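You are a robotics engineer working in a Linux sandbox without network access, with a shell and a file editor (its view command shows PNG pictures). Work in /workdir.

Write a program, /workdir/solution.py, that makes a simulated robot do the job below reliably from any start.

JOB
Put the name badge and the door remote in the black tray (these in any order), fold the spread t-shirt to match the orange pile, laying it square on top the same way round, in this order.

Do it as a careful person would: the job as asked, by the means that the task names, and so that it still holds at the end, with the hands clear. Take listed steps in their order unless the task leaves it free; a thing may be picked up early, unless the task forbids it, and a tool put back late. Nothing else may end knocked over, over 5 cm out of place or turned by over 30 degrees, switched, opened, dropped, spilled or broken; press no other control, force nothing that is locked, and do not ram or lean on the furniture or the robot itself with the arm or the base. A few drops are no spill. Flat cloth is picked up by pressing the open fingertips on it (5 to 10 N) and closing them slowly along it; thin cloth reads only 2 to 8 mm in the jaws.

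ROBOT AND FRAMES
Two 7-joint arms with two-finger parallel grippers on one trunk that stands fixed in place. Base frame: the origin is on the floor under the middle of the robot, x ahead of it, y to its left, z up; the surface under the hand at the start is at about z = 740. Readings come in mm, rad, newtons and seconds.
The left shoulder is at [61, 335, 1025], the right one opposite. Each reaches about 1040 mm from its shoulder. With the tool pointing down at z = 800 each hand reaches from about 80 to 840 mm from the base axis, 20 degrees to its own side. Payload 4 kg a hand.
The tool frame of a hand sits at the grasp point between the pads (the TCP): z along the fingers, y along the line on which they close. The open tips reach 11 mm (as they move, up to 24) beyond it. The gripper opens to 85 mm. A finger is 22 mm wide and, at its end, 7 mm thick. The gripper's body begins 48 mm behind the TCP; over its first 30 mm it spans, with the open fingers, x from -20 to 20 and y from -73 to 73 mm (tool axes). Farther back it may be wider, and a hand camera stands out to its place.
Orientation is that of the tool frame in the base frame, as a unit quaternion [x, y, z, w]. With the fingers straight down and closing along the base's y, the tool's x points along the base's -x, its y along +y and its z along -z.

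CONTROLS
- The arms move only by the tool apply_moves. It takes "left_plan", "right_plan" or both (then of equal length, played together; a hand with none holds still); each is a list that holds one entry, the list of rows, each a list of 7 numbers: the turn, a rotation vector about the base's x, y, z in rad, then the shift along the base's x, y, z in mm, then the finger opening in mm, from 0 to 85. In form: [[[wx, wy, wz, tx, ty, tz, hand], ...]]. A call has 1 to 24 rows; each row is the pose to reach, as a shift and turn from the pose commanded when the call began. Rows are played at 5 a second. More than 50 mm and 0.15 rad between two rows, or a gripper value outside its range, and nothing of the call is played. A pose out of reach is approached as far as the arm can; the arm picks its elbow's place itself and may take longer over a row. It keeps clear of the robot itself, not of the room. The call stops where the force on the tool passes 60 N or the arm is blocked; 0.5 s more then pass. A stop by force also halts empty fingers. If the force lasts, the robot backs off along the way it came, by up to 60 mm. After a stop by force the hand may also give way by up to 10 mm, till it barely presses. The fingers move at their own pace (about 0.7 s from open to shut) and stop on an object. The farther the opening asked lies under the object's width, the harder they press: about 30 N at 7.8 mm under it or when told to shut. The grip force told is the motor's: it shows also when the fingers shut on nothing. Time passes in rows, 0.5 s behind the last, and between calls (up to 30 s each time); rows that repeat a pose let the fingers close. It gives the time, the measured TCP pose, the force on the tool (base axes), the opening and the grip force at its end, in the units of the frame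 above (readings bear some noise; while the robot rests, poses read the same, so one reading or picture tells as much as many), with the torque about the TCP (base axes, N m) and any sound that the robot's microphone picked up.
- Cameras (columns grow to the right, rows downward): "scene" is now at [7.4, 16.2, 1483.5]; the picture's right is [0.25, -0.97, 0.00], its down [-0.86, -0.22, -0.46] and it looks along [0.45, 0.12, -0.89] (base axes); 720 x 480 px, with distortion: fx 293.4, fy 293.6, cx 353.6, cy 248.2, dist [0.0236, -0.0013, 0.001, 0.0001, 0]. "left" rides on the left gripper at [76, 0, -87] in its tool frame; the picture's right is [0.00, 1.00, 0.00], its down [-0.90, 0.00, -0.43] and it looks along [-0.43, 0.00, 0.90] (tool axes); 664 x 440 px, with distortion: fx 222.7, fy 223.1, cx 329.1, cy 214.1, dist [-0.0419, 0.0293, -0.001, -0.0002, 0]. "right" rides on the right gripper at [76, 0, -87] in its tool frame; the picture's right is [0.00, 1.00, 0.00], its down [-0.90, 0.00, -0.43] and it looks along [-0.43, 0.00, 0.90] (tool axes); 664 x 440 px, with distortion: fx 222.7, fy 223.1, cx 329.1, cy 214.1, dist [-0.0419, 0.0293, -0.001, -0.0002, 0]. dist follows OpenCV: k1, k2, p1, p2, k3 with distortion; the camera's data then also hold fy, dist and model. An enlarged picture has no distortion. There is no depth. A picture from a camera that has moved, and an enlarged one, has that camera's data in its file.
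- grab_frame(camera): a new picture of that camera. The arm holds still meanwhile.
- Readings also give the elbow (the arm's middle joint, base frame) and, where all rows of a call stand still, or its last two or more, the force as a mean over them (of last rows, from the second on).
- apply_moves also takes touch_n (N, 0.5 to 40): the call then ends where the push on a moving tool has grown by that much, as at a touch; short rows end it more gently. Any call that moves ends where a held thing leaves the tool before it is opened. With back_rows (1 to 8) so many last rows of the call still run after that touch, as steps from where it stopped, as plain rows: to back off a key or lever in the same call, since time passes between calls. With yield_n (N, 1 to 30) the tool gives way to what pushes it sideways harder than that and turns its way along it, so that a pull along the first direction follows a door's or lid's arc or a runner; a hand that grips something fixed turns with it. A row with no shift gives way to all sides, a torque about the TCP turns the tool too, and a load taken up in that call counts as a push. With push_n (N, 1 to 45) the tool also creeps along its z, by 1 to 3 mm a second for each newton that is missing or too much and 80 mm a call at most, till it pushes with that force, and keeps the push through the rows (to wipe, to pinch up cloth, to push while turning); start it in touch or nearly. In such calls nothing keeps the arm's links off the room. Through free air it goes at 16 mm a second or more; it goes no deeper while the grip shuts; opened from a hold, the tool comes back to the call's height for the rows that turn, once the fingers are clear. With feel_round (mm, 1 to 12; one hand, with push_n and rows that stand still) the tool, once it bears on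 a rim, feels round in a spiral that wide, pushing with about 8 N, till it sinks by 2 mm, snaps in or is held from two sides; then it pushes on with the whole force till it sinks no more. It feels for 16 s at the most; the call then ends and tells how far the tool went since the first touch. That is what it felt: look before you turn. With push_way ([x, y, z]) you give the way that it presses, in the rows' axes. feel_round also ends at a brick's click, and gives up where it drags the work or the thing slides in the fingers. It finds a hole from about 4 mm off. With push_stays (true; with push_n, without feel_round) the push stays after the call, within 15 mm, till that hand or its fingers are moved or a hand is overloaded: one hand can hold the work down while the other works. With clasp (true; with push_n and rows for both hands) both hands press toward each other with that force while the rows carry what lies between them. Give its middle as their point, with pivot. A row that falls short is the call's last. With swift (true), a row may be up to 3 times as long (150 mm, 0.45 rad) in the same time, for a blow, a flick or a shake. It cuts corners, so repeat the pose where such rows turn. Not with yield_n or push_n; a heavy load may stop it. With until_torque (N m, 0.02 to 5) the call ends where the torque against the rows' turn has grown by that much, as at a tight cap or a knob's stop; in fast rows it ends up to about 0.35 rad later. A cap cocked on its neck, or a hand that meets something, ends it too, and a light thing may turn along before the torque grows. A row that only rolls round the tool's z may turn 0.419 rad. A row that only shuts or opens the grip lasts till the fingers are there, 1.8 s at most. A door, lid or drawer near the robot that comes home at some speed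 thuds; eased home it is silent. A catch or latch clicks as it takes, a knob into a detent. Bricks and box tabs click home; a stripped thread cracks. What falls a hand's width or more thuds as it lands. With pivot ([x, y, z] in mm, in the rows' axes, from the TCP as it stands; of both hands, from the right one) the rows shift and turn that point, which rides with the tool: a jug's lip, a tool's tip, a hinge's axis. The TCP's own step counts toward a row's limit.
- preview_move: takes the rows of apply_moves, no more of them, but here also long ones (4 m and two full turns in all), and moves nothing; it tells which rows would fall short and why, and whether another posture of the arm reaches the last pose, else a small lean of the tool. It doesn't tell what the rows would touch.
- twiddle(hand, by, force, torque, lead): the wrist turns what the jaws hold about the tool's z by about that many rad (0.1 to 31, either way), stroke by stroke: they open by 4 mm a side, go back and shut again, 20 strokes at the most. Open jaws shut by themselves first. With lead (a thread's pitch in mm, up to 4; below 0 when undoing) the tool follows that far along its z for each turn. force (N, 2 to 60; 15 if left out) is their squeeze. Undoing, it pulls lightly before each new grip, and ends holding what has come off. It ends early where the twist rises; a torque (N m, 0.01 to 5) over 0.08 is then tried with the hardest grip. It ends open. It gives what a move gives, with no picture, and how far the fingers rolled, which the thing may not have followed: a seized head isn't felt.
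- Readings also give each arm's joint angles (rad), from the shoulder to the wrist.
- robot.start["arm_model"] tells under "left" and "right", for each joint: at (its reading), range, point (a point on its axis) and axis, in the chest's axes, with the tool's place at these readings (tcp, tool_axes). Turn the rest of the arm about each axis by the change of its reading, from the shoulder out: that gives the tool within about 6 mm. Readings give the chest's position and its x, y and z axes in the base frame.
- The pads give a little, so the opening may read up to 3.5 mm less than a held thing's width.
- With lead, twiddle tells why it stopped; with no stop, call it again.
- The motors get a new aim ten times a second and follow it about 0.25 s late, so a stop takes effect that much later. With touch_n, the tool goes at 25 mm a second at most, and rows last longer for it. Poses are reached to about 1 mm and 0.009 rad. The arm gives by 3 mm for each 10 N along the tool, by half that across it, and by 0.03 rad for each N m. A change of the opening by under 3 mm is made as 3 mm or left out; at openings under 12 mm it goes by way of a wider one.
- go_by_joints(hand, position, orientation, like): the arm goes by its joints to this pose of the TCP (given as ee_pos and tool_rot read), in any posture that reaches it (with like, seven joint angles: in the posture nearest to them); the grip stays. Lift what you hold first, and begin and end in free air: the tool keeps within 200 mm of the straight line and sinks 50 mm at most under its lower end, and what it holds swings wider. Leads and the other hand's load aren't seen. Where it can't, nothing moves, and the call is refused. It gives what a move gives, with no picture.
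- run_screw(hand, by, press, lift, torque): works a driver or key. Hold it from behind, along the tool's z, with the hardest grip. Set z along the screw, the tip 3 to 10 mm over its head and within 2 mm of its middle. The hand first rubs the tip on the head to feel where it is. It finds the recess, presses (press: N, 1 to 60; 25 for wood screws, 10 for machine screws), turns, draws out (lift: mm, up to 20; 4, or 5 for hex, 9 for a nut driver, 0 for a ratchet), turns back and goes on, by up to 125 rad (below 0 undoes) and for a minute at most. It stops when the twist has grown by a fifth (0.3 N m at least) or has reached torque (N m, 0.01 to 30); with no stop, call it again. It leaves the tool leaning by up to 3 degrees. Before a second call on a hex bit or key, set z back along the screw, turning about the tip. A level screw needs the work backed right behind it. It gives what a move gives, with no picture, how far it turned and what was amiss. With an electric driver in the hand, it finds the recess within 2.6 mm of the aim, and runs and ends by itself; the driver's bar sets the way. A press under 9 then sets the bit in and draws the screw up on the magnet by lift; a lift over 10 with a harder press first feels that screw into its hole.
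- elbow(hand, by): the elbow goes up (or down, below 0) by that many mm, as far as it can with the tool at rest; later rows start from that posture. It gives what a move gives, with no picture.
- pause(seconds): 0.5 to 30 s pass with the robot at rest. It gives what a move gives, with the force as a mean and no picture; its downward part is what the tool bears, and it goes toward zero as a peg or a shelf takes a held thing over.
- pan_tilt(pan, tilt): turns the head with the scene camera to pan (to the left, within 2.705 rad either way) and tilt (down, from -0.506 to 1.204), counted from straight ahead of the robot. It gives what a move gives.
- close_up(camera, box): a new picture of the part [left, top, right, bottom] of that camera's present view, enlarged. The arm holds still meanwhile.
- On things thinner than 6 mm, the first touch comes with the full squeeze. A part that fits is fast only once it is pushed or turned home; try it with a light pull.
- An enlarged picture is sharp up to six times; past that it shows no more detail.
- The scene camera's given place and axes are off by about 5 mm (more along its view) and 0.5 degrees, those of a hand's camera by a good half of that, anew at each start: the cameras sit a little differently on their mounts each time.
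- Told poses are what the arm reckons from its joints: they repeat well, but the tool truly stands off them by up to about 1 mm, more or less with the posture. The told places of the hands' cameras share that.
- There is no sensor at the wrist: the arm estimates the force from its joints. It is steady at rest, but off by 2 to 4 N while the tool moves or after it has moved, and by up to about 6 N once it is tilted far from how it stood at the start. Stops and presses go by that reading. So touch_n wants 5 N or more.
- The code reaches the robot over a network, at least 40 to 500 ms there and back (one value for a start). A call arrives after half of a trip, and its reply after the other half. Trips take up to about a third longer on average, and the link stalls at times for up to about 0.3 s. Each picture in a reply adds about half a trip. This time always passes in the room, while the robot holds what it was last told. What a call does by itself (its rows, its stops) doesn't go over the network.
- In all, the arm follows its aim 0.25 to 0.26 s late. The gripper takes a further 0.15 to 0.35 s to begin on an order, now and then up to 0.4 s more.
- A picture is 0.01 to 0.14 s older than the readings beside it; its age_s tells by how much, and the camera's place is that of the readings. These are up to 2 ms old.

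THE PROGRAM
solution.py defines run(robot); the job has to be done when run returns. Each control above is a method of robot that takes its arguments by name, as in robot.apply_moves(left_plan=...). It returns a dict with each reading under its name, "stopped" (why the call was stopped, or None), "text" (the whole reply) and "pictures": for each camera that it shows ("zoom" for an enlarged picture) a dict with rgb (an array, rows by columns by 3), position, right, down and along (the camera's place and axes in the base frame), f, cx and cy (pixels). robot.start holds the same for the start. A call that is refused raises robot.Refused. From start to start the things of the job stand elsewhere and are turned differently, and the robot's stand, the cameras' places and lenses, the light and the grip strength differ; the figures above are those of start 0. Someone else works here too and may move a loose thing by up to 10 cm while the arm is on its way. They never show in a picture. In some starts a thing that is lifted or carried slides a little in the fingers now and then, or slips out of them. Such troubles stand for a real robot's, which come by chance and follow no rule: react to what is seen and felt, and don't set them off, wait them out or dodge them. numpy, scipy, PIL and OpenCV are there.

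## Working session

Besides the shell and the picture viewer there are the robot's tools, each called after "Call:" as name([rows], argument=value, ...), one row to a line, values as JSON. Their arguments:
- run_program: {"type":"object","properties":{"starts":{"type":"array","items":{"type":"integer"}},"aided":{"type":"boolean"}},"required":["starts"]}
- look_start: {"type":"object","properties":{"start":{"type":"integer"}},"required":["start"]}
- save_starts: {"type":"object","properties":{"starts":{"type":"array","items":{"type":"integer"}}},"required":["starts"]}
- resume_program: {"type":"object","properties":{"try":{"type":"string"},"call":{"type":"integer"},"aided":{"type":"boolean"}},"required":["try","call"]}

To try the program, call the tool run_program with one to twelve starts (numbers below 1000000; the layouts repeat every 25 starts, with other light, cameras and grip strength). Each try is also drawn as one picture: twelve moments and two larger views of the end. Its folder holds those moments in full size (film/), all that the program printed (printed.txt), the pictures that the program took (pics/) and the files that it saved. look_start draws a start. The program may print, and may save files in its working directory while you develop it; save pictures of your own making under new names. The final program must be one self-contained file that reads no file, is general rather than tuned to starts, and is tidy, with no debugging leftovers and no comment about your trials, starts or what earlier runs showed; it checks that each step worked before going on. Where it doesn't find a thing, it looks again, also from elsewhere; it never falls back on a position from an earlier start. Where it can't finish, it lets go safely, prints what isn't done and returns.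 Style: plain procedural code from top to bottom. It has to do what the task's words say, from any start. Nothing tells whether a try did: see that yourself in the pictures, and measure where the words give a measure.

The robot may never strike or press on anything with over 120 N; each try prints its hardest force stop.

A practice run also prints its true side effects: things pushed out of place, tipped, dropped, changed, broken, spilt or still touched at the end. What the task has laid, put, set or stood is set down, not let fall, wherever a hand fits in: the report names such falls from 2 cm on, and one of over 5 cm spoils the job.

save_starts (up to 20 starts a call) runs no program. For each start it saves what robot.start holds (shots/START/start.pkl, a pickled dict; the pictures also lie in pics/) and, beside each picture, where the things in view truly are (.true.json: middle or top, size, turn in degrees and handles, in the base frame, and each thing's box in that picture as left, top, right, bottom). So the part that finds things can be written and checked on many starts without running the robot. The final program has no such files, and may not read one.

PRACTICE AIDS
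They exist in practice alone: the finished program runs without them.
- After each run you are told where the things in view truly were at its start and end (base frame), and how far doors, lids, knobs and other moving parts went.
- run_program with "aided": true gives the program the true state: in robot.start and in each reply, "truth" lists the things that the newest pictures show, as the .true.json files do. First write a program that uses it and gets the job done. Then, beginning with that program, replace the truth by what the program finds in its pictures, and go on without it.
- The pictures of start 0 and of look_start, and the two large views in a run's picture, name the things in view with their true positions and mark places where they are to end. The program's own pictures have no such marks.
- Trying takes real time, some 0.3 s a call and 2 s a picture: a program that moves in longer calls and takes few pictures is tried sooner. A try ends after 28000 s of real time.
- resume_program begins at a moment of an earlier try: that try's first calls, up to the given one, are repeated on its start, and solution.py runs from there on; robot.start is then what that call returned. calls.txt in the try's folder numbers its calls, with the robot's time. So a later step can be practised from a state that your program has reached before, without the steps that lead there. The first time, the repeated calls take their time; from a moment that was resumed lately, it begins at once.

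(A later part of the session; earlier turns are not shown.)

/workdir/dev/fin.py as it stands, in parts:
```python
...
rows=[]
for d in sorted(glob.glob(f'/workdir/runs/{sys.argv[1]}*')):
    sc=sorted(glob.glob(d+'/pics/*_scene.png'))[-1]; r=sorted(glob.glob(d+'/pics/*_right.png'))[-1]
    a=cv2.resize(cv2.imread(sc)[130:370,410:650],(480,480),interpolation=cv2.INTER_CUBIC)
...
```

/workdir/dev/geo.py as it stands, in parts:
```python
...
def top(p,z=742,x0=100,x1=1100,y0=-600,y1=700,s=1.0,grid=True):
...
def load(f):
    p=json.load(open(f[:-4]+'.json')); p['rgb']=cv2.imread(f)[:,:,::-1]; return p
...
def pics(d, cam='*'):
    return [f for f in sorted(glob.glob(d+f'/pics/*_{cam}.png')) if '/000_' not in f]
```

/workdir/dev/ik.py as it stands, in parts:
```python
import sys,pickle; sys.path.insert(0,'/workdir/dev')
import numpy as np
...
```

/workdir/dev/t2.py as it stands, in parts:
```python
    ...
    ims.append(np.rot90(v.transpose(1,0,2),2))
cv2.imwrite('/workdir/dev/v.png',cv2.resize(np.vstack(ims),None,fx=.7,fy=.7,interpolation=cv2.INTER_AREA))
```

```bash
cd /workdir; grep -E "TRUTH end|see_pile" runs/014_start*/log.txt | sed "s/'name': 'orange t-shirt', //; s/'own_corners.*'lies/lies/" | cut -c1-330; cat > dev/fin2.py <<'EOF'
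import sys, glob, os; sys.path.insert(0,'/workdir/dev')
from geo import *
rows=[]
for d in sorted(glob.glob(f'/workdir/runs/{sys.argv[1]}*'))[int(sys.argv[2]) if len(sys.argv)>2 else 0:][:4]:
    z=sorted(glob.glob(d+'/pics/*_zoom.png'))[-1]; r=sorted(glob.glob(d+'/pics/*_right.png'))[-1]; l=sorted(glob.glob(d+'/pics/*_left.png'))[-1]
    a=cv2.imread(z); a=cv2.resize(a,(int(a.shape[1]*440/a.shape[0]),440),interpolation=cv2.INTER_AREA)
    b=top(load(r),795,190,630,-540,-120,1.0,False)
    cs=np.array([[-186,-143],[186,-143],[186,143],[-186,143]])@np.array([[np.cos(.0175),np.sin(.0175)],[-np.sin(.0175),np.cos(.0175)]])+[406,-329]
    cv2.polylines(b,[np.array([[-120-y,630-x] for x,y in cs],'i4')],True,(0,255,0),1)
    c=cv2.imread(l)[::-1,::-1][220:440,130:530]; c=cv2.resize(c,None,fx=2,fy=2,interpolation=cv2.INTER_CUBIC)
    cv2.putText(a,os.path.basename(d),(5,20),0,.7,(0,255,0),2)
    rows.append(np.hstack([a,b,c]))
cv2.imwrite('/workdir/dev/v.png',np.vstack(rows))
EOF
python3 dev/fin2.py 014
```

```text
runs/014_start10/log.txt:107 see_pile (406,-332) h0.0 362x291 top 774
runs/014_start10/log.txt:231 see_pile (409,-333) h0.8 375x298 top 801
runs/014_start10/log.txt:253 TRUTH end {'centre': [399.0, -331.0, 791.0], 'corners': [[229.0, -210.0, 800.0], [238.0, -468.0, 799.0], [569.0, -477.0, 792.0], [553.0, -183.0, 796.0]], 'top_z': 819.0, lies_open': 0.3, 'neck': [578.0, -330.0, 781.0]}
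runs/014_start6/log.txt:98 see_pile (405,-326) h0.0 365x292 top 768
runs/014_start6/log.txt:218 see_pile (403,-327) h0.4 375x298 top 796
runs/014_start6/log.txt:238 TRUTH end {'centre': [394.0, -329.0, 792.0], 'corners': [[233.0, -208.0, 794.0], [233.0, -459.0, 802.0], [563.0, -469.0, 803.0], [550.0, -182.0, 797.0]], 'top_z': 822.0, lies_open': 0.29, 'neck': [572.0, -336.0, 781.0]}
runs/014_start7/log.txt:104 see_pile (406,-333) h-0.2 362x291 top 774
runs/014_start7/log.txt:230 see_pile (406,-331) h-0.4 372x288 top 806
runs/014_start7/log.txt:251 TRUTH end {'centre': [394.0, -332.0, 792.0], 'corners': [[230.0, -203.0, 808.0], [233.0, -461.0, 798.0], [564.0, -479.0, 780.0], [549.0, -193.0, 800.0]], 'top_z': 817.0, lies_open': 0.28, 'neck': [568.0, -335.0, 781.0]}
runs/014_start8/log.txt:113 see_pile (403,-331) h0.0 365x293 top 768
runs/014_start8/log.txt:245 see_pile (404,-325) h1.2 384x287 top 802
runs/014_start8/log.txt:268 TRUTH end {'centre': [394.0, -328.0, 792.0], 'corners': [[231.0, -204.0, 800.0], [227.0, -441.0, 810.0], [570.0, -467.0, 790.0], [550.0, -179.0, 795.0]], 'top_z': 822.0, lies_open': 0.29, 'neck': [577.0, -329.0, 781.0]}
```

View /workdir/dev/v.png

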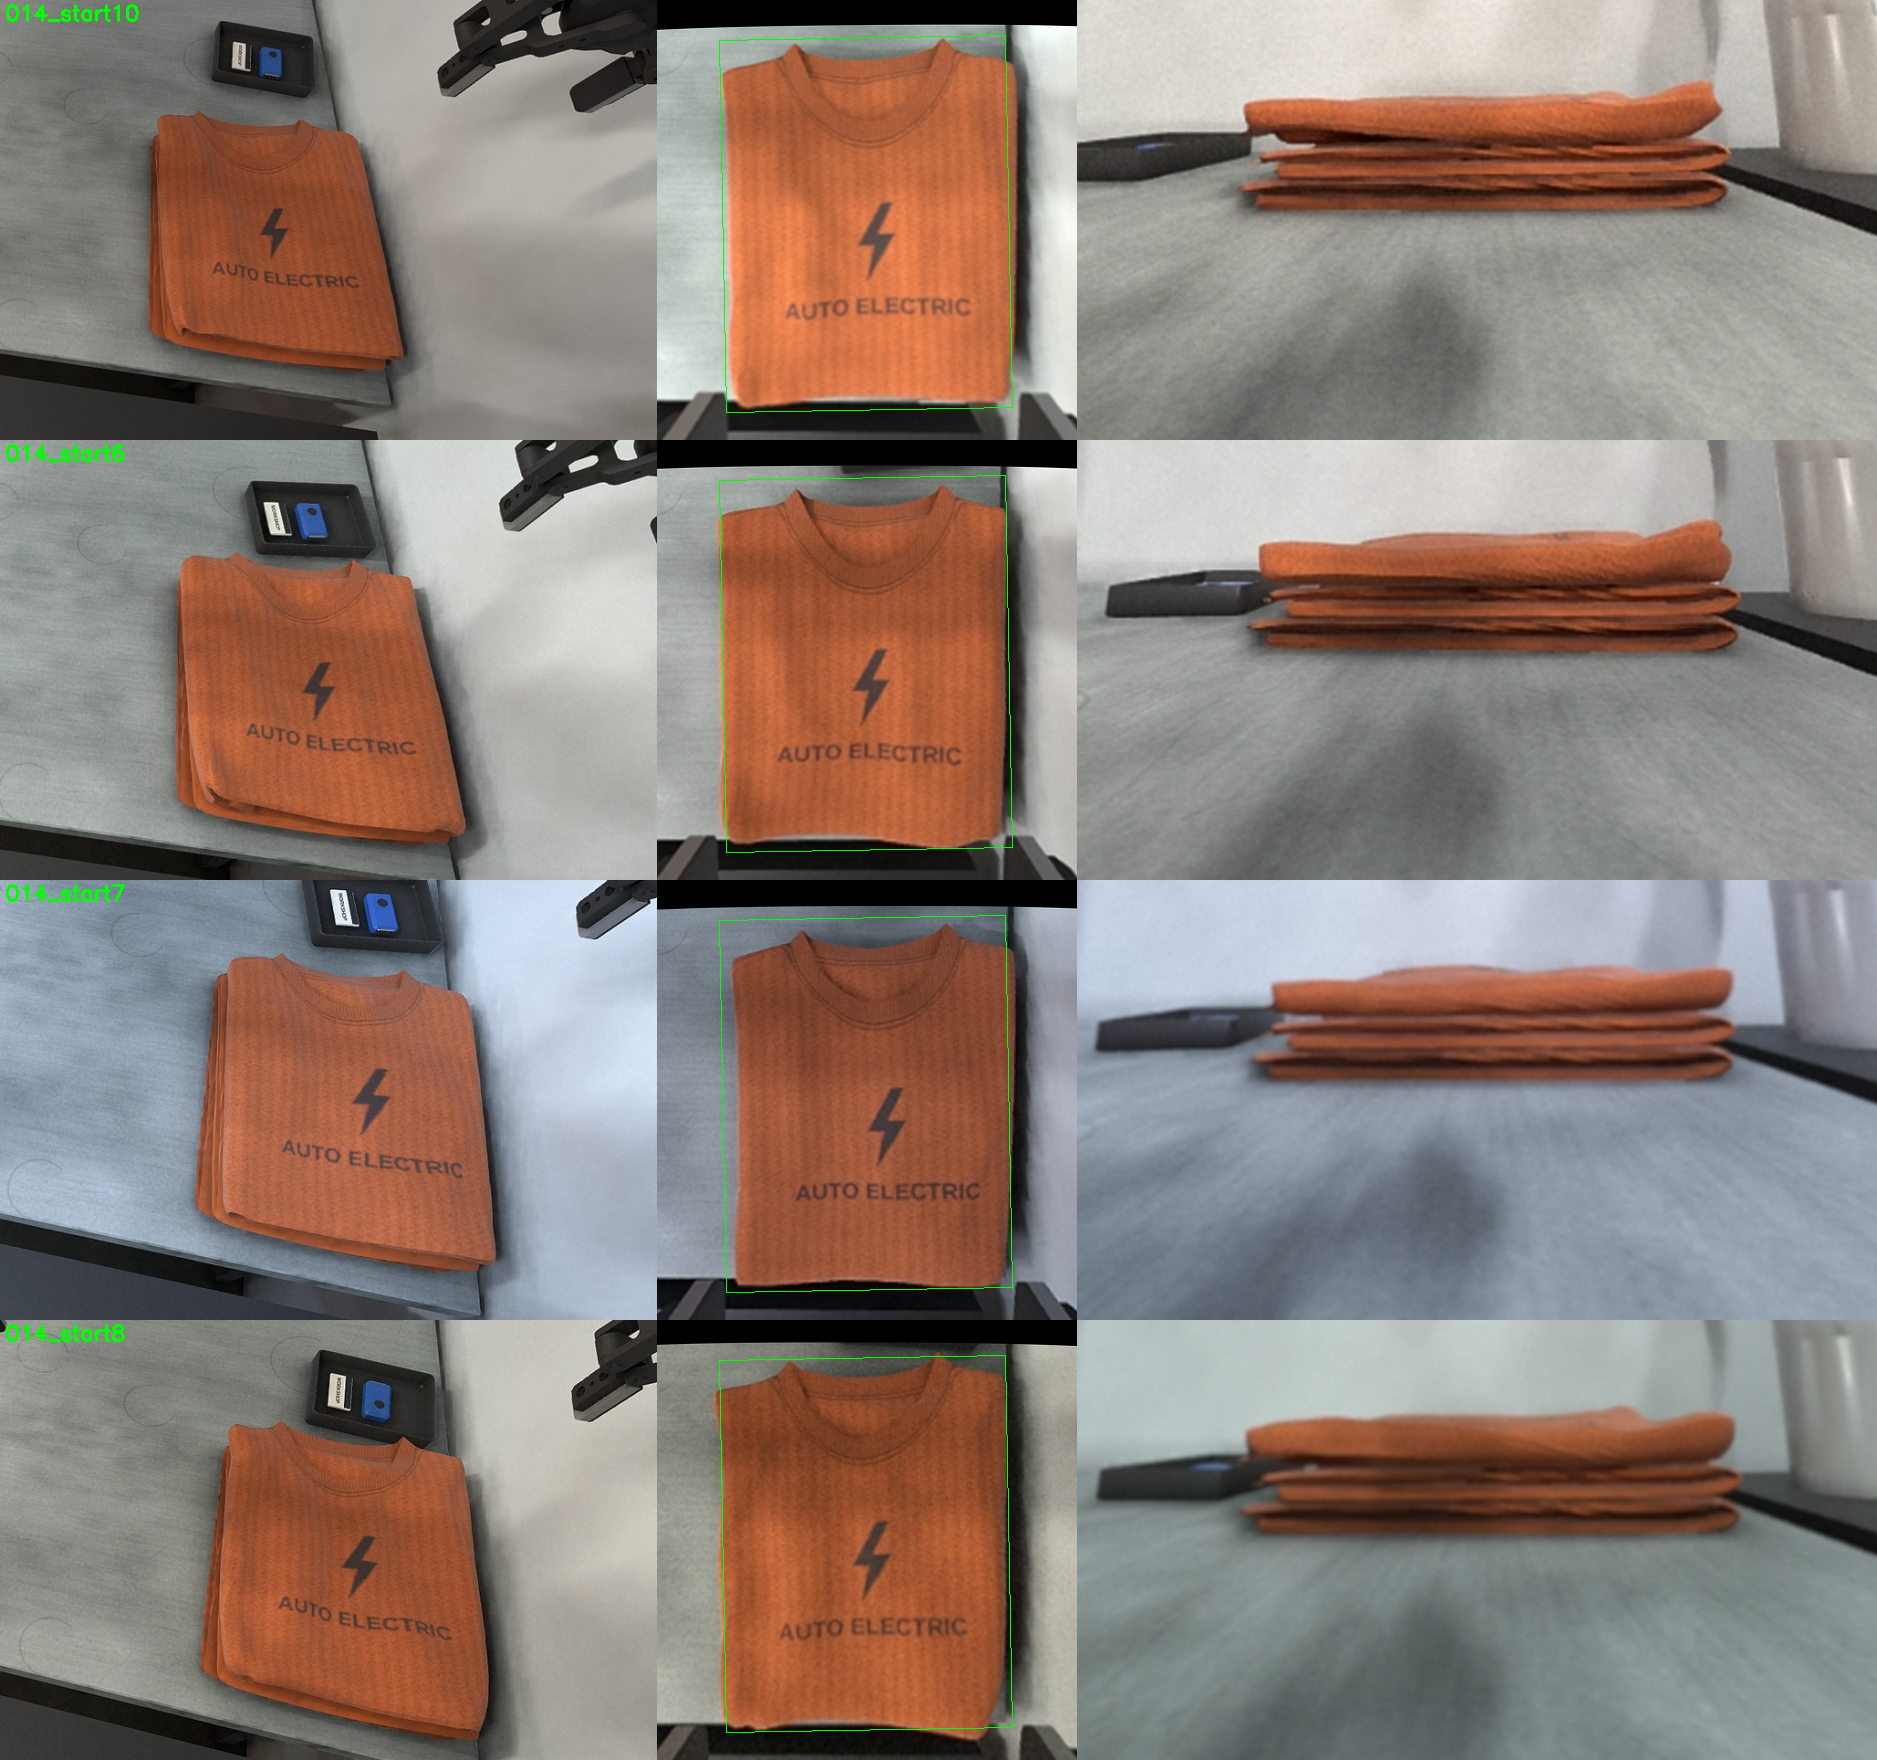

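```bash
cd /workdir; cp dev/main.py dev/main_v1.py; cat > dev/tail_nocloth.py <<'EOF'
def fold_shirt(robot):
    pass
EOF
cat dev/main.py dev/tail_log.py dev/tail_nocloth.py > solution.py
```

```text
(no output)
```

Call:
run_program(starts=[11,12,13,14,15,16,17,18,19,20,21,22], aided=true)

```text
start 11: the program ran to its end; ended at 60 s after 31 calls; force stops 0; side effects: none; picture: runs/015_start11/film.png
truly, at the start (base frame, mm): name badge middle [655.0, -208.0, 746.0], turned -128.0 degrees; black tray top [688.0, -388.0, 744.0], turned -87.0 degrees; door remote middle [758.0, -235.0, 748.0], turned -38.0 degrees; orange t-shirt middle [592.0, 205.0, 742.0], its own corners (two of the hem, then the upper outer ends) [[353.0, -169.0, 742.0], [850.0, -156.0, 742.0], [949.0, 397.0, 741.0], [225.0, 378.0, 741.0]], the middle of its top edge [583.0, 518.0, 742.0], 100% lying open; folded orange t-shirt middle [406.0, -329.0, 769.0], turned -89.0 degrees; folded orange t-shirt middle [411.0, -323.0, 750.0], turned -91.0 degrees; black tray middle [688.0, -388.0, 754.0], turned -87.0 degrees
truly, at the end (base frame, mm): name badge middle [688.0, -354.0, 750.0], turned -177.0 degrees; black tray top [689.0, -388.0, 744.0], turned -87.0 degrees; door remote middle [688.0, -403.0, 752.0], turned 3.0 degrees; orange t-shirt middle [592.0, 205.0, 742.0], its own corners (two of the hem, then the upper outer ends) [[353.0, -169.0, 742.0], [850.0, -156.0, 742.0], [949.0, 397.0, 741.0], [225.0, 378.0, 741.0]], the middle of its top edge [583.0, 518.0, 742.0], 100% lying open; black tray middle [689.0, -388.0, 754.0], turned -87.0 degrees; folded orange t-shirt middle [406.0, -329.0, 769.0], turned -89.0 degrees; folded orange t-shirt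 middle [411.0, -323.0, 750.0], turned -91.0 degrees
The badge and the remote are in the tray, and the shirt is folded on the pile.

start 12: the program ran to its end; ended at 65 s after 31 calls; force stops 0; side effects: none; picture: runs/015_start12/film.png
truly, at the start (base frame, mm): name badge middle [686.0, -231.0, 746.0], turned -118.0 degrees; black tray top [703.0, -376.0, 744.0], turned -90.0 degrees; door remote middle [753.0, -218.0, 748.0], turned -95.0 degrees; orange t-shirt middle [592.0, 205.0, 742.0], its own corners (two of the hem, then the upper outer ends) [[353.0, -168.0, 742.0], [850.0, -155.0, 742.0], [949.0, 397.0, 741.0], [225.0, 378.0, 741.0]], the middle of its top edge [583.0, 519.0, 742.0], 100% lying open; folded orange t-shirt middle [406.0, -329.0, 769.0], turned -89.0 degrees; folded orange t-shirt middle [411.0, -322.0, 750.0], turned -91.0 degrees; black tray middle [703.0, -376.0, 754.0], turned -90.0 degrees
truly, at the end (base frame, mm): name badge middle [703.0, -335.0, 750.0], turned 180.0 degrees; black tray top [703.0, -376.0, 744.0], turned -90.0 degrees; door remote middle [703.0, -384.0, 752.0], turned -180.0 degrees; orange t-shirt middle [592.0, 205.0, 742.0], its own corners (two of the hem, then the upper outer ends) [[353.0, -168.0, 742.0], [850.0, -155.0, 742.0], [949.0, 397.0, 741.0], [225.0, 378.0, 741.0]], the middle of its top edge [583.0, 519.0, 742.0], 100% lying open; black tray middle [703.0, -376.0, 754.0], turned -90.0 degrees; folded orange t-shirt middle [406.0, -329.0, 769.0], turned -89.0 degrees; folded orange t-shirt middle [411.0, -322.0, 750.0], turned -91.0 degrees
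The badge and the remote are in the tray, and the shirt is folded on the pile.

start 13: the program ran to its end; ended at 69 s after 31 calls; force stops 0; side effects: none; picture: runs/015_start13/film.png
truly, at the start (base frame, mm): name badge middle [647.0, -209.0, 746.0], turned -119.0 degrees; black tray top [764.0, -372.0, 744.0], turned -84.0 degrees; door remote middle [713.0, -219.0, 748.0], turned -96.0 degrees; orange t-shirt middle [592.0, 205.0, 742.0], its own corners (two of the hem, then the upper outer ends) [[353.0, -168.0, 742.0], [850.0, -155.0, 742.0], [949.0, 397.0, 741.0], [225.0, 378.0, 741.0]], the middle of its top edge [583.0, 519.0, 742.0], 100% lying open; folded orange t-shirt middle [406.0, -329.0, 769.0], turned -89.0 degrees; folded orange t-shirt middle [411.0, -322.0, 750.0], turned -91.0 degrees; black tray middle [764.0, -372.0, 754.0], turned -84.0 degrees
truly, at the end (base frame, mm): name badge middle [759.0, -332.0, 750.0], turned -174.0 degrees; black tray top [764.0, -372.0, 744.0], turned -84.0 degrees; door remote middle [765.0, -381.0, 752.0], turned -174.0 degrees; orange t-shirt middle [592.0, 205.0, 742.0], its own corners (two of the hem, then the upper outer ends) [[353.0, -168.0, 742.0], [850.0, -155.0, 742.0], [949.0, 397.0, 741.0], [225.0, 378.0, 741.0]], the middle of its top edge [583.0, 519.0, 742.0], 100% lying open; black tray middle [764.0, -372.0, 754.0], turned -84.0 degrees; folded orange t-shirt middle [406.0, -329.0, 769.0], turned -89.0 degrees; folded orange t-shirt middle [411.0, -322.0, 750.0], turned -91.0 degrees
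The badge and the remote are in the tray, and the shirt is folded on the pile.

start 14: the program ran to its end; ended at 63 s after 31 calls; force stops 0; side effects: none; picture: runs/015_start14/film.png
truly, at the start (base frame, mm): name badge middle [678.0, -204.0, 746.0], turned -104.0 degrees; black tray top [684.0, -375.0, 744.0], turned -86.0 degrees; door remote middle [766.0, -237.0, 748.0], turned -46.0 degrees; orange t-shirt middle [592.0, 205.0, 742.0], its own corners (two of the hem, then the upper outer ends) [[353.0, -168.0, 742.0], [850.0, -155.0, 742.0], [949.0, 397.0, 741.0], [225.0, 378.0, 741.0]], the middle of its top edge [583.0, 519.0, 742.0], 100% lying open; folded orange t-shirt middle [406.0, -329.0, 769.0], turned -89.0 degrees; folded orange t-shirt middle [411.0, -322.0, 750.0], turned -91.0 degrees; black tray middle [684.0, -375.0, 754.0], turned -86.0 degrees
truly, at the end (base frame, mm): name badge middle [684.0, -344.0, 750.0], turned -176.0 degrees; black tray top [684.0, -375.0, 744.0], turned -86.0 degrees; door remote middle [685.0, -395.0, 752.0], turned 4.0 degrees; orange t-shirt middle [592.0, 205.0, 742.0], its own corners (two of the hem, then the upper outer ends) [[353.0, -168.0, 742.0], [850.0, -155.0, 742.0], [949.0, 397.0, 741.0], [225.0, 378.0, 741.0]], the middle of its top edge [583.0, 519.0, 742.0], 100% lying open; black tray middle [684.0, -375.0, 754.0], turned -86.0 degrees; folded orange t-shirt middle [406.0, -329.0, 769.0], turned -89.0 degrees; folded orange t-shirt middle [411.0, -322.0, 750.0], turned -91.0 degrees
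The badge and the remote are in the tray, and the shirt is folded on the pile.

start 15: the program ran to its end; ended at 69 s after 31 calls; force stops 0; side effects: none; picture: runs/015_start15/film.png
truly, at the start (base frame, mm): name badge middle [654.0, -235.0, 746.0], turned -111.0 degrees; black tray top [708.0, -378.0, 744.0], turned -87.0 degrees; door remote middle [759.0, -195.0, 748.0], turned -91.0 degrees; orange t-shirt middle [592.0, 205.0, 742.0], its own corners (two of the hem, then the upper outer ends) [[353.0, -169.0, 742.0], [850.0, -156.0, 742.0], [949.0, 397.0, 741.0], [225.0, 378.0, 741.0]], the middle of its top edge [583.0, 518.0, 742.0], 100% lying open; folded orange t-shirt middle [406.0, -329.0, 769.0], turned -89.0 degrees; folded orange t-shirt middle [411.0, -323.0, 750.0], turned -91.0 degrees; black tray middle [708.0, -378.0, 754.0], turned -87.0 degrees
truly, at the end (base frame, mm): name badge middle [705.0, -342.0, 750.0], turned -177.0 degrees; black tray top [708.0, -378.0, 744.0], turned -87.0 degrees; door remote middle [708.0, -392.0, 752.0], turned -177.0 degrees; orange t-shirt middle [592.0, 205.0, 742.0], its own corners (two of the hem, then the upper outer ends) [[353.0, -169.0, 742.0], [850.0, -156.0, 742.0], [949.0, 397.0, 741.0], [225.0, 378.0, 741.0]], the middle of its top edge [583.0, 518.0, 742.0], 100% lying open; black tray middle [708.0, -378.0, 754.0], turned -87.0 degrees; folded orange t-shirt middle [406.0, -329.0, 769.0], turned -89.0 degrees; folded orange t-shirt middle [411.0, -323.0, 750.0], turned -91.0 degrees
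The badge and the remote are in the tray, and the shirt is folded on the pile.

start 16: the program ran to its end; ended at 79 s after 41 calls; force stops 0; side effects: none; picture: runs/015_start16/film.png
truly, at the start (base frame, mm): name badge middle [646.0, -245.0, 746.0], turned -113.0 degrees; black tray top [682.0, -380.0, 744.0], turned -90.0 degrees; door remote middle [773.0, -203.0, 748.0], turned -84.0 degrees; orange t-shirt middle [592.0, 205.0, 742.0], its own corners (two of the hem, then the upper outer ends) [[353.0, -169.0, 742.0], [850.0, -156.0, 742.0], [949.0, 397.0, 741.0], [225.0, 378.0, 741.0]], the middle of its top edge [583.0, 518.0, 742.0], 100% lying open; folded orange t-shirt middle [406.0, -329.0, 769.0], turned -89.0 degrees; folded orange t-shirt middle [411.0, -323.0, 750.0], turned -91.0 degrees; black tray middle [682.0, -380.0, 754.0], turned -90.0 degrees
truly, at the end (base frame, mm): name badge middle [681.0, -347.0, 750.0], turned 179.0 degrees; black tray top [682.0, -380.0, 744.0], turned -90.0 degrees; door remote middle [712.0, -329.0, 772.0], turned -142.0 degrees; orange t-shirt middle [592.0, 205.0, 742.0], its own corners (two of the hem, then the upper outer ends) [[353.0, -169.0, 742.0], [850.0, -156.0, 742.0], [949.0, 397.0, 741.0], [225.0, 378.0, 741.0]], the middle of its top edge [583.0, 518.0, 742.0], 100% lying open; folded orange t-shirt middle [406.0, -329.0, 769.0], turned -89.0 degrees; folded orange t-shirt middle [411.0, -323.0, 750.0], turned -91.0 degrees
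STOP stopped in row 11 (right hand): the held thing left the tool; the commanded pose is now the measured one
Not done: put the badge and the remote in the tray; fold the shirt onto the pile (the tray is nowhere to be seen).

start 17: the program ran to its end; ended at 66 s after 31 calls; force stops 0; side effects: none; picture: runs/015_start17/film.png
truly, at the start (base frame, mm): name badge middle [660.0, -218.0, 746.0], turned -116.0 degrees; black tray top [747.0, -378.0, 744.0], turned -103.0 degrees; door remote middle [746.0, -220.0, 748.0], turned -52.0 degrees; orange t-shirt middle [592.0, 205.0, 742.0], its own corners (two of the hem, then the upper outer ends) [[353.0, -168.0, 742.0], [850.0, -155.0, 742.0], [949.0, 397.0, 741.0], [225.0, 378.0, 741.0]], the middle of its top edge [583.0, 519.0, 742.0], 100% lying open; folded orange t-shirt middle [406.0, -329.0, 769.0], turned -89.0 degrees; folded orange t-shirt middle [411.0, -322.0, 750.0], turned -91.0 degrees; black tray middle [747.0, -378.0, 754.0], turned -103.0 degrees
truly, at the end (base frame, mm): name badge middle [762.0, -332.0, 750.0], turned 167.0 degrees; black tray top [747.0, -378.0, 744.0], turned -103.0 degrees; door remote middle [749.0, -380.0, 752.0], turned -13.0 degrees; orange t-shirt middle [592.0, 205.0, 742.0], its own corners (two of the hem, then the upper outer ends) [[353.0, -168.0, 742.0], [850.0, -155.0, 742.0], [949.0, 397.0, 741.0], [225.0, 378.0, 741.0]], the middle of its top edge [583.0, 519.0, 742.0], 100% lying open; black tray middle [747.0, -378.0, 754.0], turned -103.0 degrees; folded orange t-shirt middle [406.0, -329.0, 769.0], turned -89.0 degrees; folded orange t-shirt middle [411.0, -322.0, 750.0], turned -91.0 degrees
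The badge and the remote are in the tray, and the shirt is folded on the pile.

start 18: the program ran to its end; ended at 69 s after 31 calls; force stops 0; side effects: none; picture: runs/015_start18/film.png
truly, at the start (base frame, mm): name badge middle [697.0, -233.0, 746.0], turned -124.0 degrees; black tray top [709.0, -382.0, 744.0], turned -80.0 degrees; door remote middle [779.0, -229.0, 748.0], turned -103.0 degrees; orange t-shirt middle [592.0, 205.0, 742.0], its own corners (two of the hem, then the upper outer ends) [[353.0, -169.0, 742.0], [850.0, -156.0, 742.0], [949.0, 397.0, 741.0], [225.0, 378.0, 741.0]], the middle of its top edge [583.0, 518.0, 742.0], 100% lying open; folded orange t-shirt middle [406.0, -329.0, 769.0], turned -89.0 degrees; folded orange t-shirt middle [411.0, -323.0, 750.0], turned -91.0 degrees; black tray middle [709.0, -382.0, 754.0], turned -80.0 degrees
truly, at the end (base frame, mm): name badge middle [701.0, -341.0, 750.0], turned -171.0 degrees; black tray top [709.0, -382.0, 744.0], turned -80.0 degrees; door remote middle [712.0, -392.0, 752.0], turned -169.0 degrees; orange t-shirt middle [592.0, 205.0, 742.0], its own corners (two of the hem, then the upper outer ends) [[353.0, -169.0, 742.0], [850.0, -156.0, 742.0], [949.0, 397.0, 741.0], [225.0, 378.0, 741.0]], the middle of its top edge [583.0, 518.0, 742.0], 100% lying open; black tray middle [709.0, -382.0, 754.0], turned -80.0 degrees; folded orange t-shirt middle [406.0, -329.0, 769.0], turned -89.0 degrees; folded orange t-shirt middle [411.0, -323.0, 750.0], turned -91.0 degrees
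The badge and the remote are in the tray, and the shirt is folded on the pile.

start 19: the program ran to its end; ended at 67 s after 31 calls; force stops 0; side effects: none; picture: runs/015_start19/film.png
truly, at the start (base frame, mm): name badge middle [650.0, -200.0, 746.0], turned -84.0 degrees; black tray top [705.0, -381.0, 744.0], turned -96.0 degrees; door remote middle [745.0, -209.0, 748.0], turned -52.0 degrees; orange t-shirt middle [592.0, 205.0, 742.0], its own corners (two of the hem, then the upper outer ends) [[353.0, -168.0, 742.0], [850.0, -155.0, 742.0], [949.0, 397.0, 741.0], [225.0, 378.0, 741.0]], the middle of its top edge [583.0, 519.0, 742.0], 100% lying open; folded orange t-shirt middle [406.0, -329.0, 769.0], turned -89.0 degrees; folded orange t-shirt middle [411.0, -322.0, 750.0], turned -91.0 degrees; black tray middle [705.0, -381.0, 754.0], turned -96.0 degrees
truly, at the end (base frame, mm): name badge middle [708.0, -345.0, 750.0], turned 174.0 degrees; black tray top [705.0, -381.0, 744.0], turned -96.0 degrees; door remote middle [700.0, -394.0, 752.0], turned -6.0 degrees; orange t-shirt middle [592.0, 205.0, 742.0], its own corners (two of the hem, then the upper outer ends) [[353.0, -168.0, 742.0], [850.0, -155.0, 742.0], [949.0, 397.0, 741.0], [225.0, 378.0, 741.0]], the middle of its top edge [583.0, 519.0, 742.0], 100% lying open; black tray middle [705.0, -381.0, 754.0], turned -96.0 degrees; folded orange t-shirt middle [406.0, -329.0, 769.0], turned -89.0 degrees; folded orange t-shirt middle [411.0, -322.0, 750.0], turned -91.0 degrees
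The badge and the remote are in the tray, and the shirt is folded on the pile.

start 20: the program ran to its end; ended at 64 s after 31 calls; force stops 0; side effects: none; picture: runs/015_start20/film.png
truly, at the start (base frame, mm): name badge middle [642.0, -222.0, 746.0], turned -115.0 degrees; black tray top [736.0, -375.0, 744.0], turned -91.0 degrees; door remote middle [734.0, -229.0, 748.0], turned -39.0 degrees; orange t-shirt middle [592.0, 205.0, 742.0], its own corners (two of the hem, then the upper outer ends) [[353.0, -168.0, 742.0], [850.0, -155.0, 742.0], [949.0, 397.0, 741.0], [225.0, 378.0, 741.0]], the middle of its top edge [583.0, 519.0, 742.0], 100% lying open; folded orange t-shirt middle [406.0, -329.0, 769.0], turned -89.0 degrees; folded orange t-shirt middle [411.0, -322.0, 750.0], turned -91.0 degrees; black tray middle [736.0, -375.0, 754.0], turned -91.0 degrees
truly, at the end (base frame, mm): name badge middle [736.0, -342.0, 750.0], turned 178.0 degrees; black tray top [736.0, -375.0, 744.0], turned -91.0 degrees; door remote middle [733.0, -393.0, 752.0], turned -2.0 degrees; orange t-shirt middle [592.0, 205.0, 742.0], its own corners (two of the hem, then the upper outer ends) [[353.0, -168.0, 742.0], [850.0, -155.0, 742.0], [949.0, 397.0, 741.0], [225.0, 378.0, 741.0]], the middle of its top edge [583.0, 519.0, 742.0], 100% lying open; black tray middle [736.0, -375.0, 754.0], turned -91.0 degrees; folded orange t-shirt middle [406.0, -329.0, 769.0], turned -89.0 degrees; folded orange t-shirt middle [411.0, -322.0, 750.0], turned -91.0 degrees
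The badge and the remote are in the tray, and the shirt is folded on the pile.

start 21: the program ran to its end; ended at 77 s after 31 calls; force stops 0; side effects: none; picture: runs/015_start21/film.png
truly, at the start (base frame, mm): name badge middle [705.0, -231.0, 746.0], turned -125.0 degrees; black tray top [697.0, -382.0, 744.0], turned -94.0 degrees; door remote middle [772.0, -239.0, 748.0], turned -84.0 degrees; orange t-shirt middle [592.0, 205.0, 742.0], its own corners (two of the hem, then the upper outer ends) [[353.0, -168.0, 742.0], [850.0, -155.0, 742.0], [949.0, 397.0, 741.0], [225.0, 378.0, 741.0]], the middle of its top edge [583.0, 519.0, 742.0], 100% lying open; folded orange t-shirt middle [406.0, -329.0, 769.0], turned -89.0 degrees; folded orange t-shirt middle [411.0, -322.0, 750.0], turned -91.0 degrees; black tray middle [697.0, -382.0, 754.0], turned -94.0 degrees
truly, at the end (base frame, mm): name badge middle [700.0, -344.0, 750.0], turned 177.0 degrees; black tray top [697.0, -382.0, 744.0], turned -94.0 degrees; door remote middle [697.0, -393.0, 752.0], turned 177.0 degrees; orange t-shirt middle [592.0, 205.0, 742.0], its own corners (two of the hem, then the upper outer ends) [[353.0, -168.0, 742.0], [850.0, -155.0, 742.0], [949.0, 397.0, 741.0], [225.0, 378.0, 741.0]], the middle of its top edge [583.0, 519.0, 742.0], 100% lying open; black tray middle [697.0, -382.0, 754.0], turned -94.0 degrees; folded orange t-shirt middle [406.0, -329.0, 769.0], turned -89.0 degrees; folded orange t-shirt middle [411.0, -322.0, 750.0], turned -91.0 degrees
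The badge and the remote are in the tray, and the shirt is folded on the pile.

start 22: the program ran to its end; ended at 76 s after 31 calls; force stops 0; side effects: none; picture: runs/015_start22/film.png
truly, at the start (base frame, mm): name badge middle [652.0, -208.0, 746.0], turned -99.0 degrees; black tray top [700.0, -386.0, 744.0], turned -96.0 degrees; door remote middle [724.0, -200.0, 748.0], turned -56.0 degrees; orange t-shirt middle [592.0, 205.0, 742.0], its own corners (two of the hem, then the upper outer ends) [[353.0, -169.0, 742.0], [850.0, -156.0, 742.0], [949.0, 397.0, 741.0], [225.0, 378.0, 741.0]], the middle of its top edge [583.0, 518.0, 742.0], 100% lying open; folded orange t-shirt middle [406.0, -329.0, 769.0], turned -89.0 degrees; folded orange t-shirt middle [411.0, -323.0, 750.0], turned -91.0 degrees; black tray middle [700.0, -386.0, 754.0], turned -96.0 degrees
truly, at the end (base frame, mm): name badge middle [705.0, -346.0, 750.0], turned 174.0 degrees; black tray top [700.0, -386.0, 744.0], turned -96.0 degrees; door remote middle [697.0, -393.0, 752.0], turned -6.0 degrees; orange t-shirt middle [592.0, 205.0, 742.0], its own corners (two of the hem, then the upper outer ends) [[353.0, -169.0, 742.0], [850.0, -156.0, 742.0], [949.0, 397.0, 741.0], [225.0, 378.0, 741.0]], the middle of its top edge [583.0, 518.0, 742.0], 100% lying open; black tray middle [700.0, -386.0, 754.0], turned -96.0 degrees; folded orange t-shirt middle [406.0, -329.0, 769.0], turned -89.0 degrees; folded orange t-shirt middle [411.0, -323.0, 750.0], turned -91.0 degrees
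The badge and the remote are in the tray, and the shirt is folded on the pile.
```

```bash
cd /workdir; tail -n 52 runs/015_start16/log.txt | cut -c1-130 | head -34; ls runs/015_start16/pics | grep png | tr '\n' ' '; python3 - <<'EOF'
import sys; sys.path.insert(0,'/workdir/dev')
from geo import *
fs=pics('/workdir/runs/015_start16','right')
ims=[cv2.imread(f) for f in fs[3:6]]+[cv2.resize(top(load(fs[4]),760,580,830,-490,-110,380/664,False),(664,440))]
cv2.imwrite('/workdir/dev/v.png',np.vstack([np.hstack(ims[:2]),np.hstack(ims[2:])]))
EOF
```

```text
       r tip [ 686. -347.  750.] goal [ 686. -348.  744.] w 30.1 g 19.8 F [-2.9, -0.7, 7.6] el [ 420. -288. 1239.] q [0.13, 1.03, 
36 set_down ok
38 play 2   
       r tip [ 686. -347.  750.] goal [ 686. -347.  750.] w 40.9 g 0.0 F [-1.8, -0.5, 0.1] el [ 419. -288. 1240.] q [0.13, 1.03, 0
40 play 3   
       r tip [ 685. -347.  835.] goal [ 686. -347.  840.] w 40.9 g 0.1 F [0.5, -1.4, -1.0] el [ 395. -291. 1277.] q [0.13, 0.92, 0
43 play 1   
       r tip [ 619. -300.  942.] goal [ 619. -300.  942.] w 85.0 g 0.0 F [-1.0, -1.0, -0.6] el [ 236. -273. 1403.] q [0.34, 0.45, 
43 see_tray (685,-380) h89.5 155x116
43 see_badge (686,-340) h180.0 60x30
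43 see_remote (776,-207) h95.7 62x33
48 play 15   
       r tip [ 776. -208.  805.] goal [ 776. -207.  805.] w 85.0 g 0.0 F [0.7, -0.9, 0.7] el [ 451. -268. 1167.] q [0.17, 1.23, 0.
48 see_remote (773,-199) h95.7 58x34
50 play 1   
       r tip [ 773. -199.  775.] goal [ 773. -199.  774.] w 59.1 g 0.0 F [0.2, 1.2, 1.3] el [ 459. -262. 1138.] q [0.18, 1.3, 0.02
52 play 1 {'touch_n': 8}  
       r tip [ 773. -199.  744.] goal [ 773. -199.  744.] w 59.1 g 0.0 F [0.8, -1.1, 1.3] el [ 464. -261. 1121.] q [0.18, 1.34, 0.
54 play 2   
       r tip [ 773. -199.  744.] goal [ 773. -199.  744.] w 33.9 g 19.2 F [0.9, -1.1, 1.3] el [ 464. -261. 1121.] q [0.18, 1.34, 0
55 play 2   
       r tip [ 773. -199.  786.] goal [ 773. -199.  786.] w 33.9 g 20.0 F [1.3, -0.4, -0.5] el [ 459. -262. 1139.] q [0.18, 1.3, 0
55 carry True
55 pick_up ok
58 play 14  stopped in row 11 (right hand): the held thing left the tool; the commanded pose is now the measured one 
       r tip [ 708. -343.  785.] goal [ 685. -395.  786.] w 0.0 g 16.1 F [1.6, -2.2, 1.3] el [ 420. -310. 1242.] q [0.07, 1.02, 0.
58 carry False
59 play 2   
       r tip [ 708. -344.  785.] goal [ 708. -343.  785.] w 44.8 g 0.1 F [1.7, -2.3, 1.3] el [ 420. -310. 1243.] q [0.07, 1.02, 0.
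61 play 2   
       r tip [ 708. -343.  840.] goal [ 708. -344.  840.] w 44.8 g 0.1 F [1.8, -0.1, 1.5] el [ 406. -312. 1263.] q [0.07, 0.96, 0.
65 play 1   
       r tip [ 619. -301.  942.] goal [ 619. -300.  942.] w 84.7 g 0.0 F [0.6, -1.5, -0.4] el [ 236. -272. 1402.] q [0.35, 0.45, 0
65 see_tray None
000_left.png 000_right.png 000_scene.png 007_right.png 010_right.png 024_right.png 027_right.png 040_right.png 042_right.png 044_right.png 047_right.png 049_right.png 052_right.png 
```

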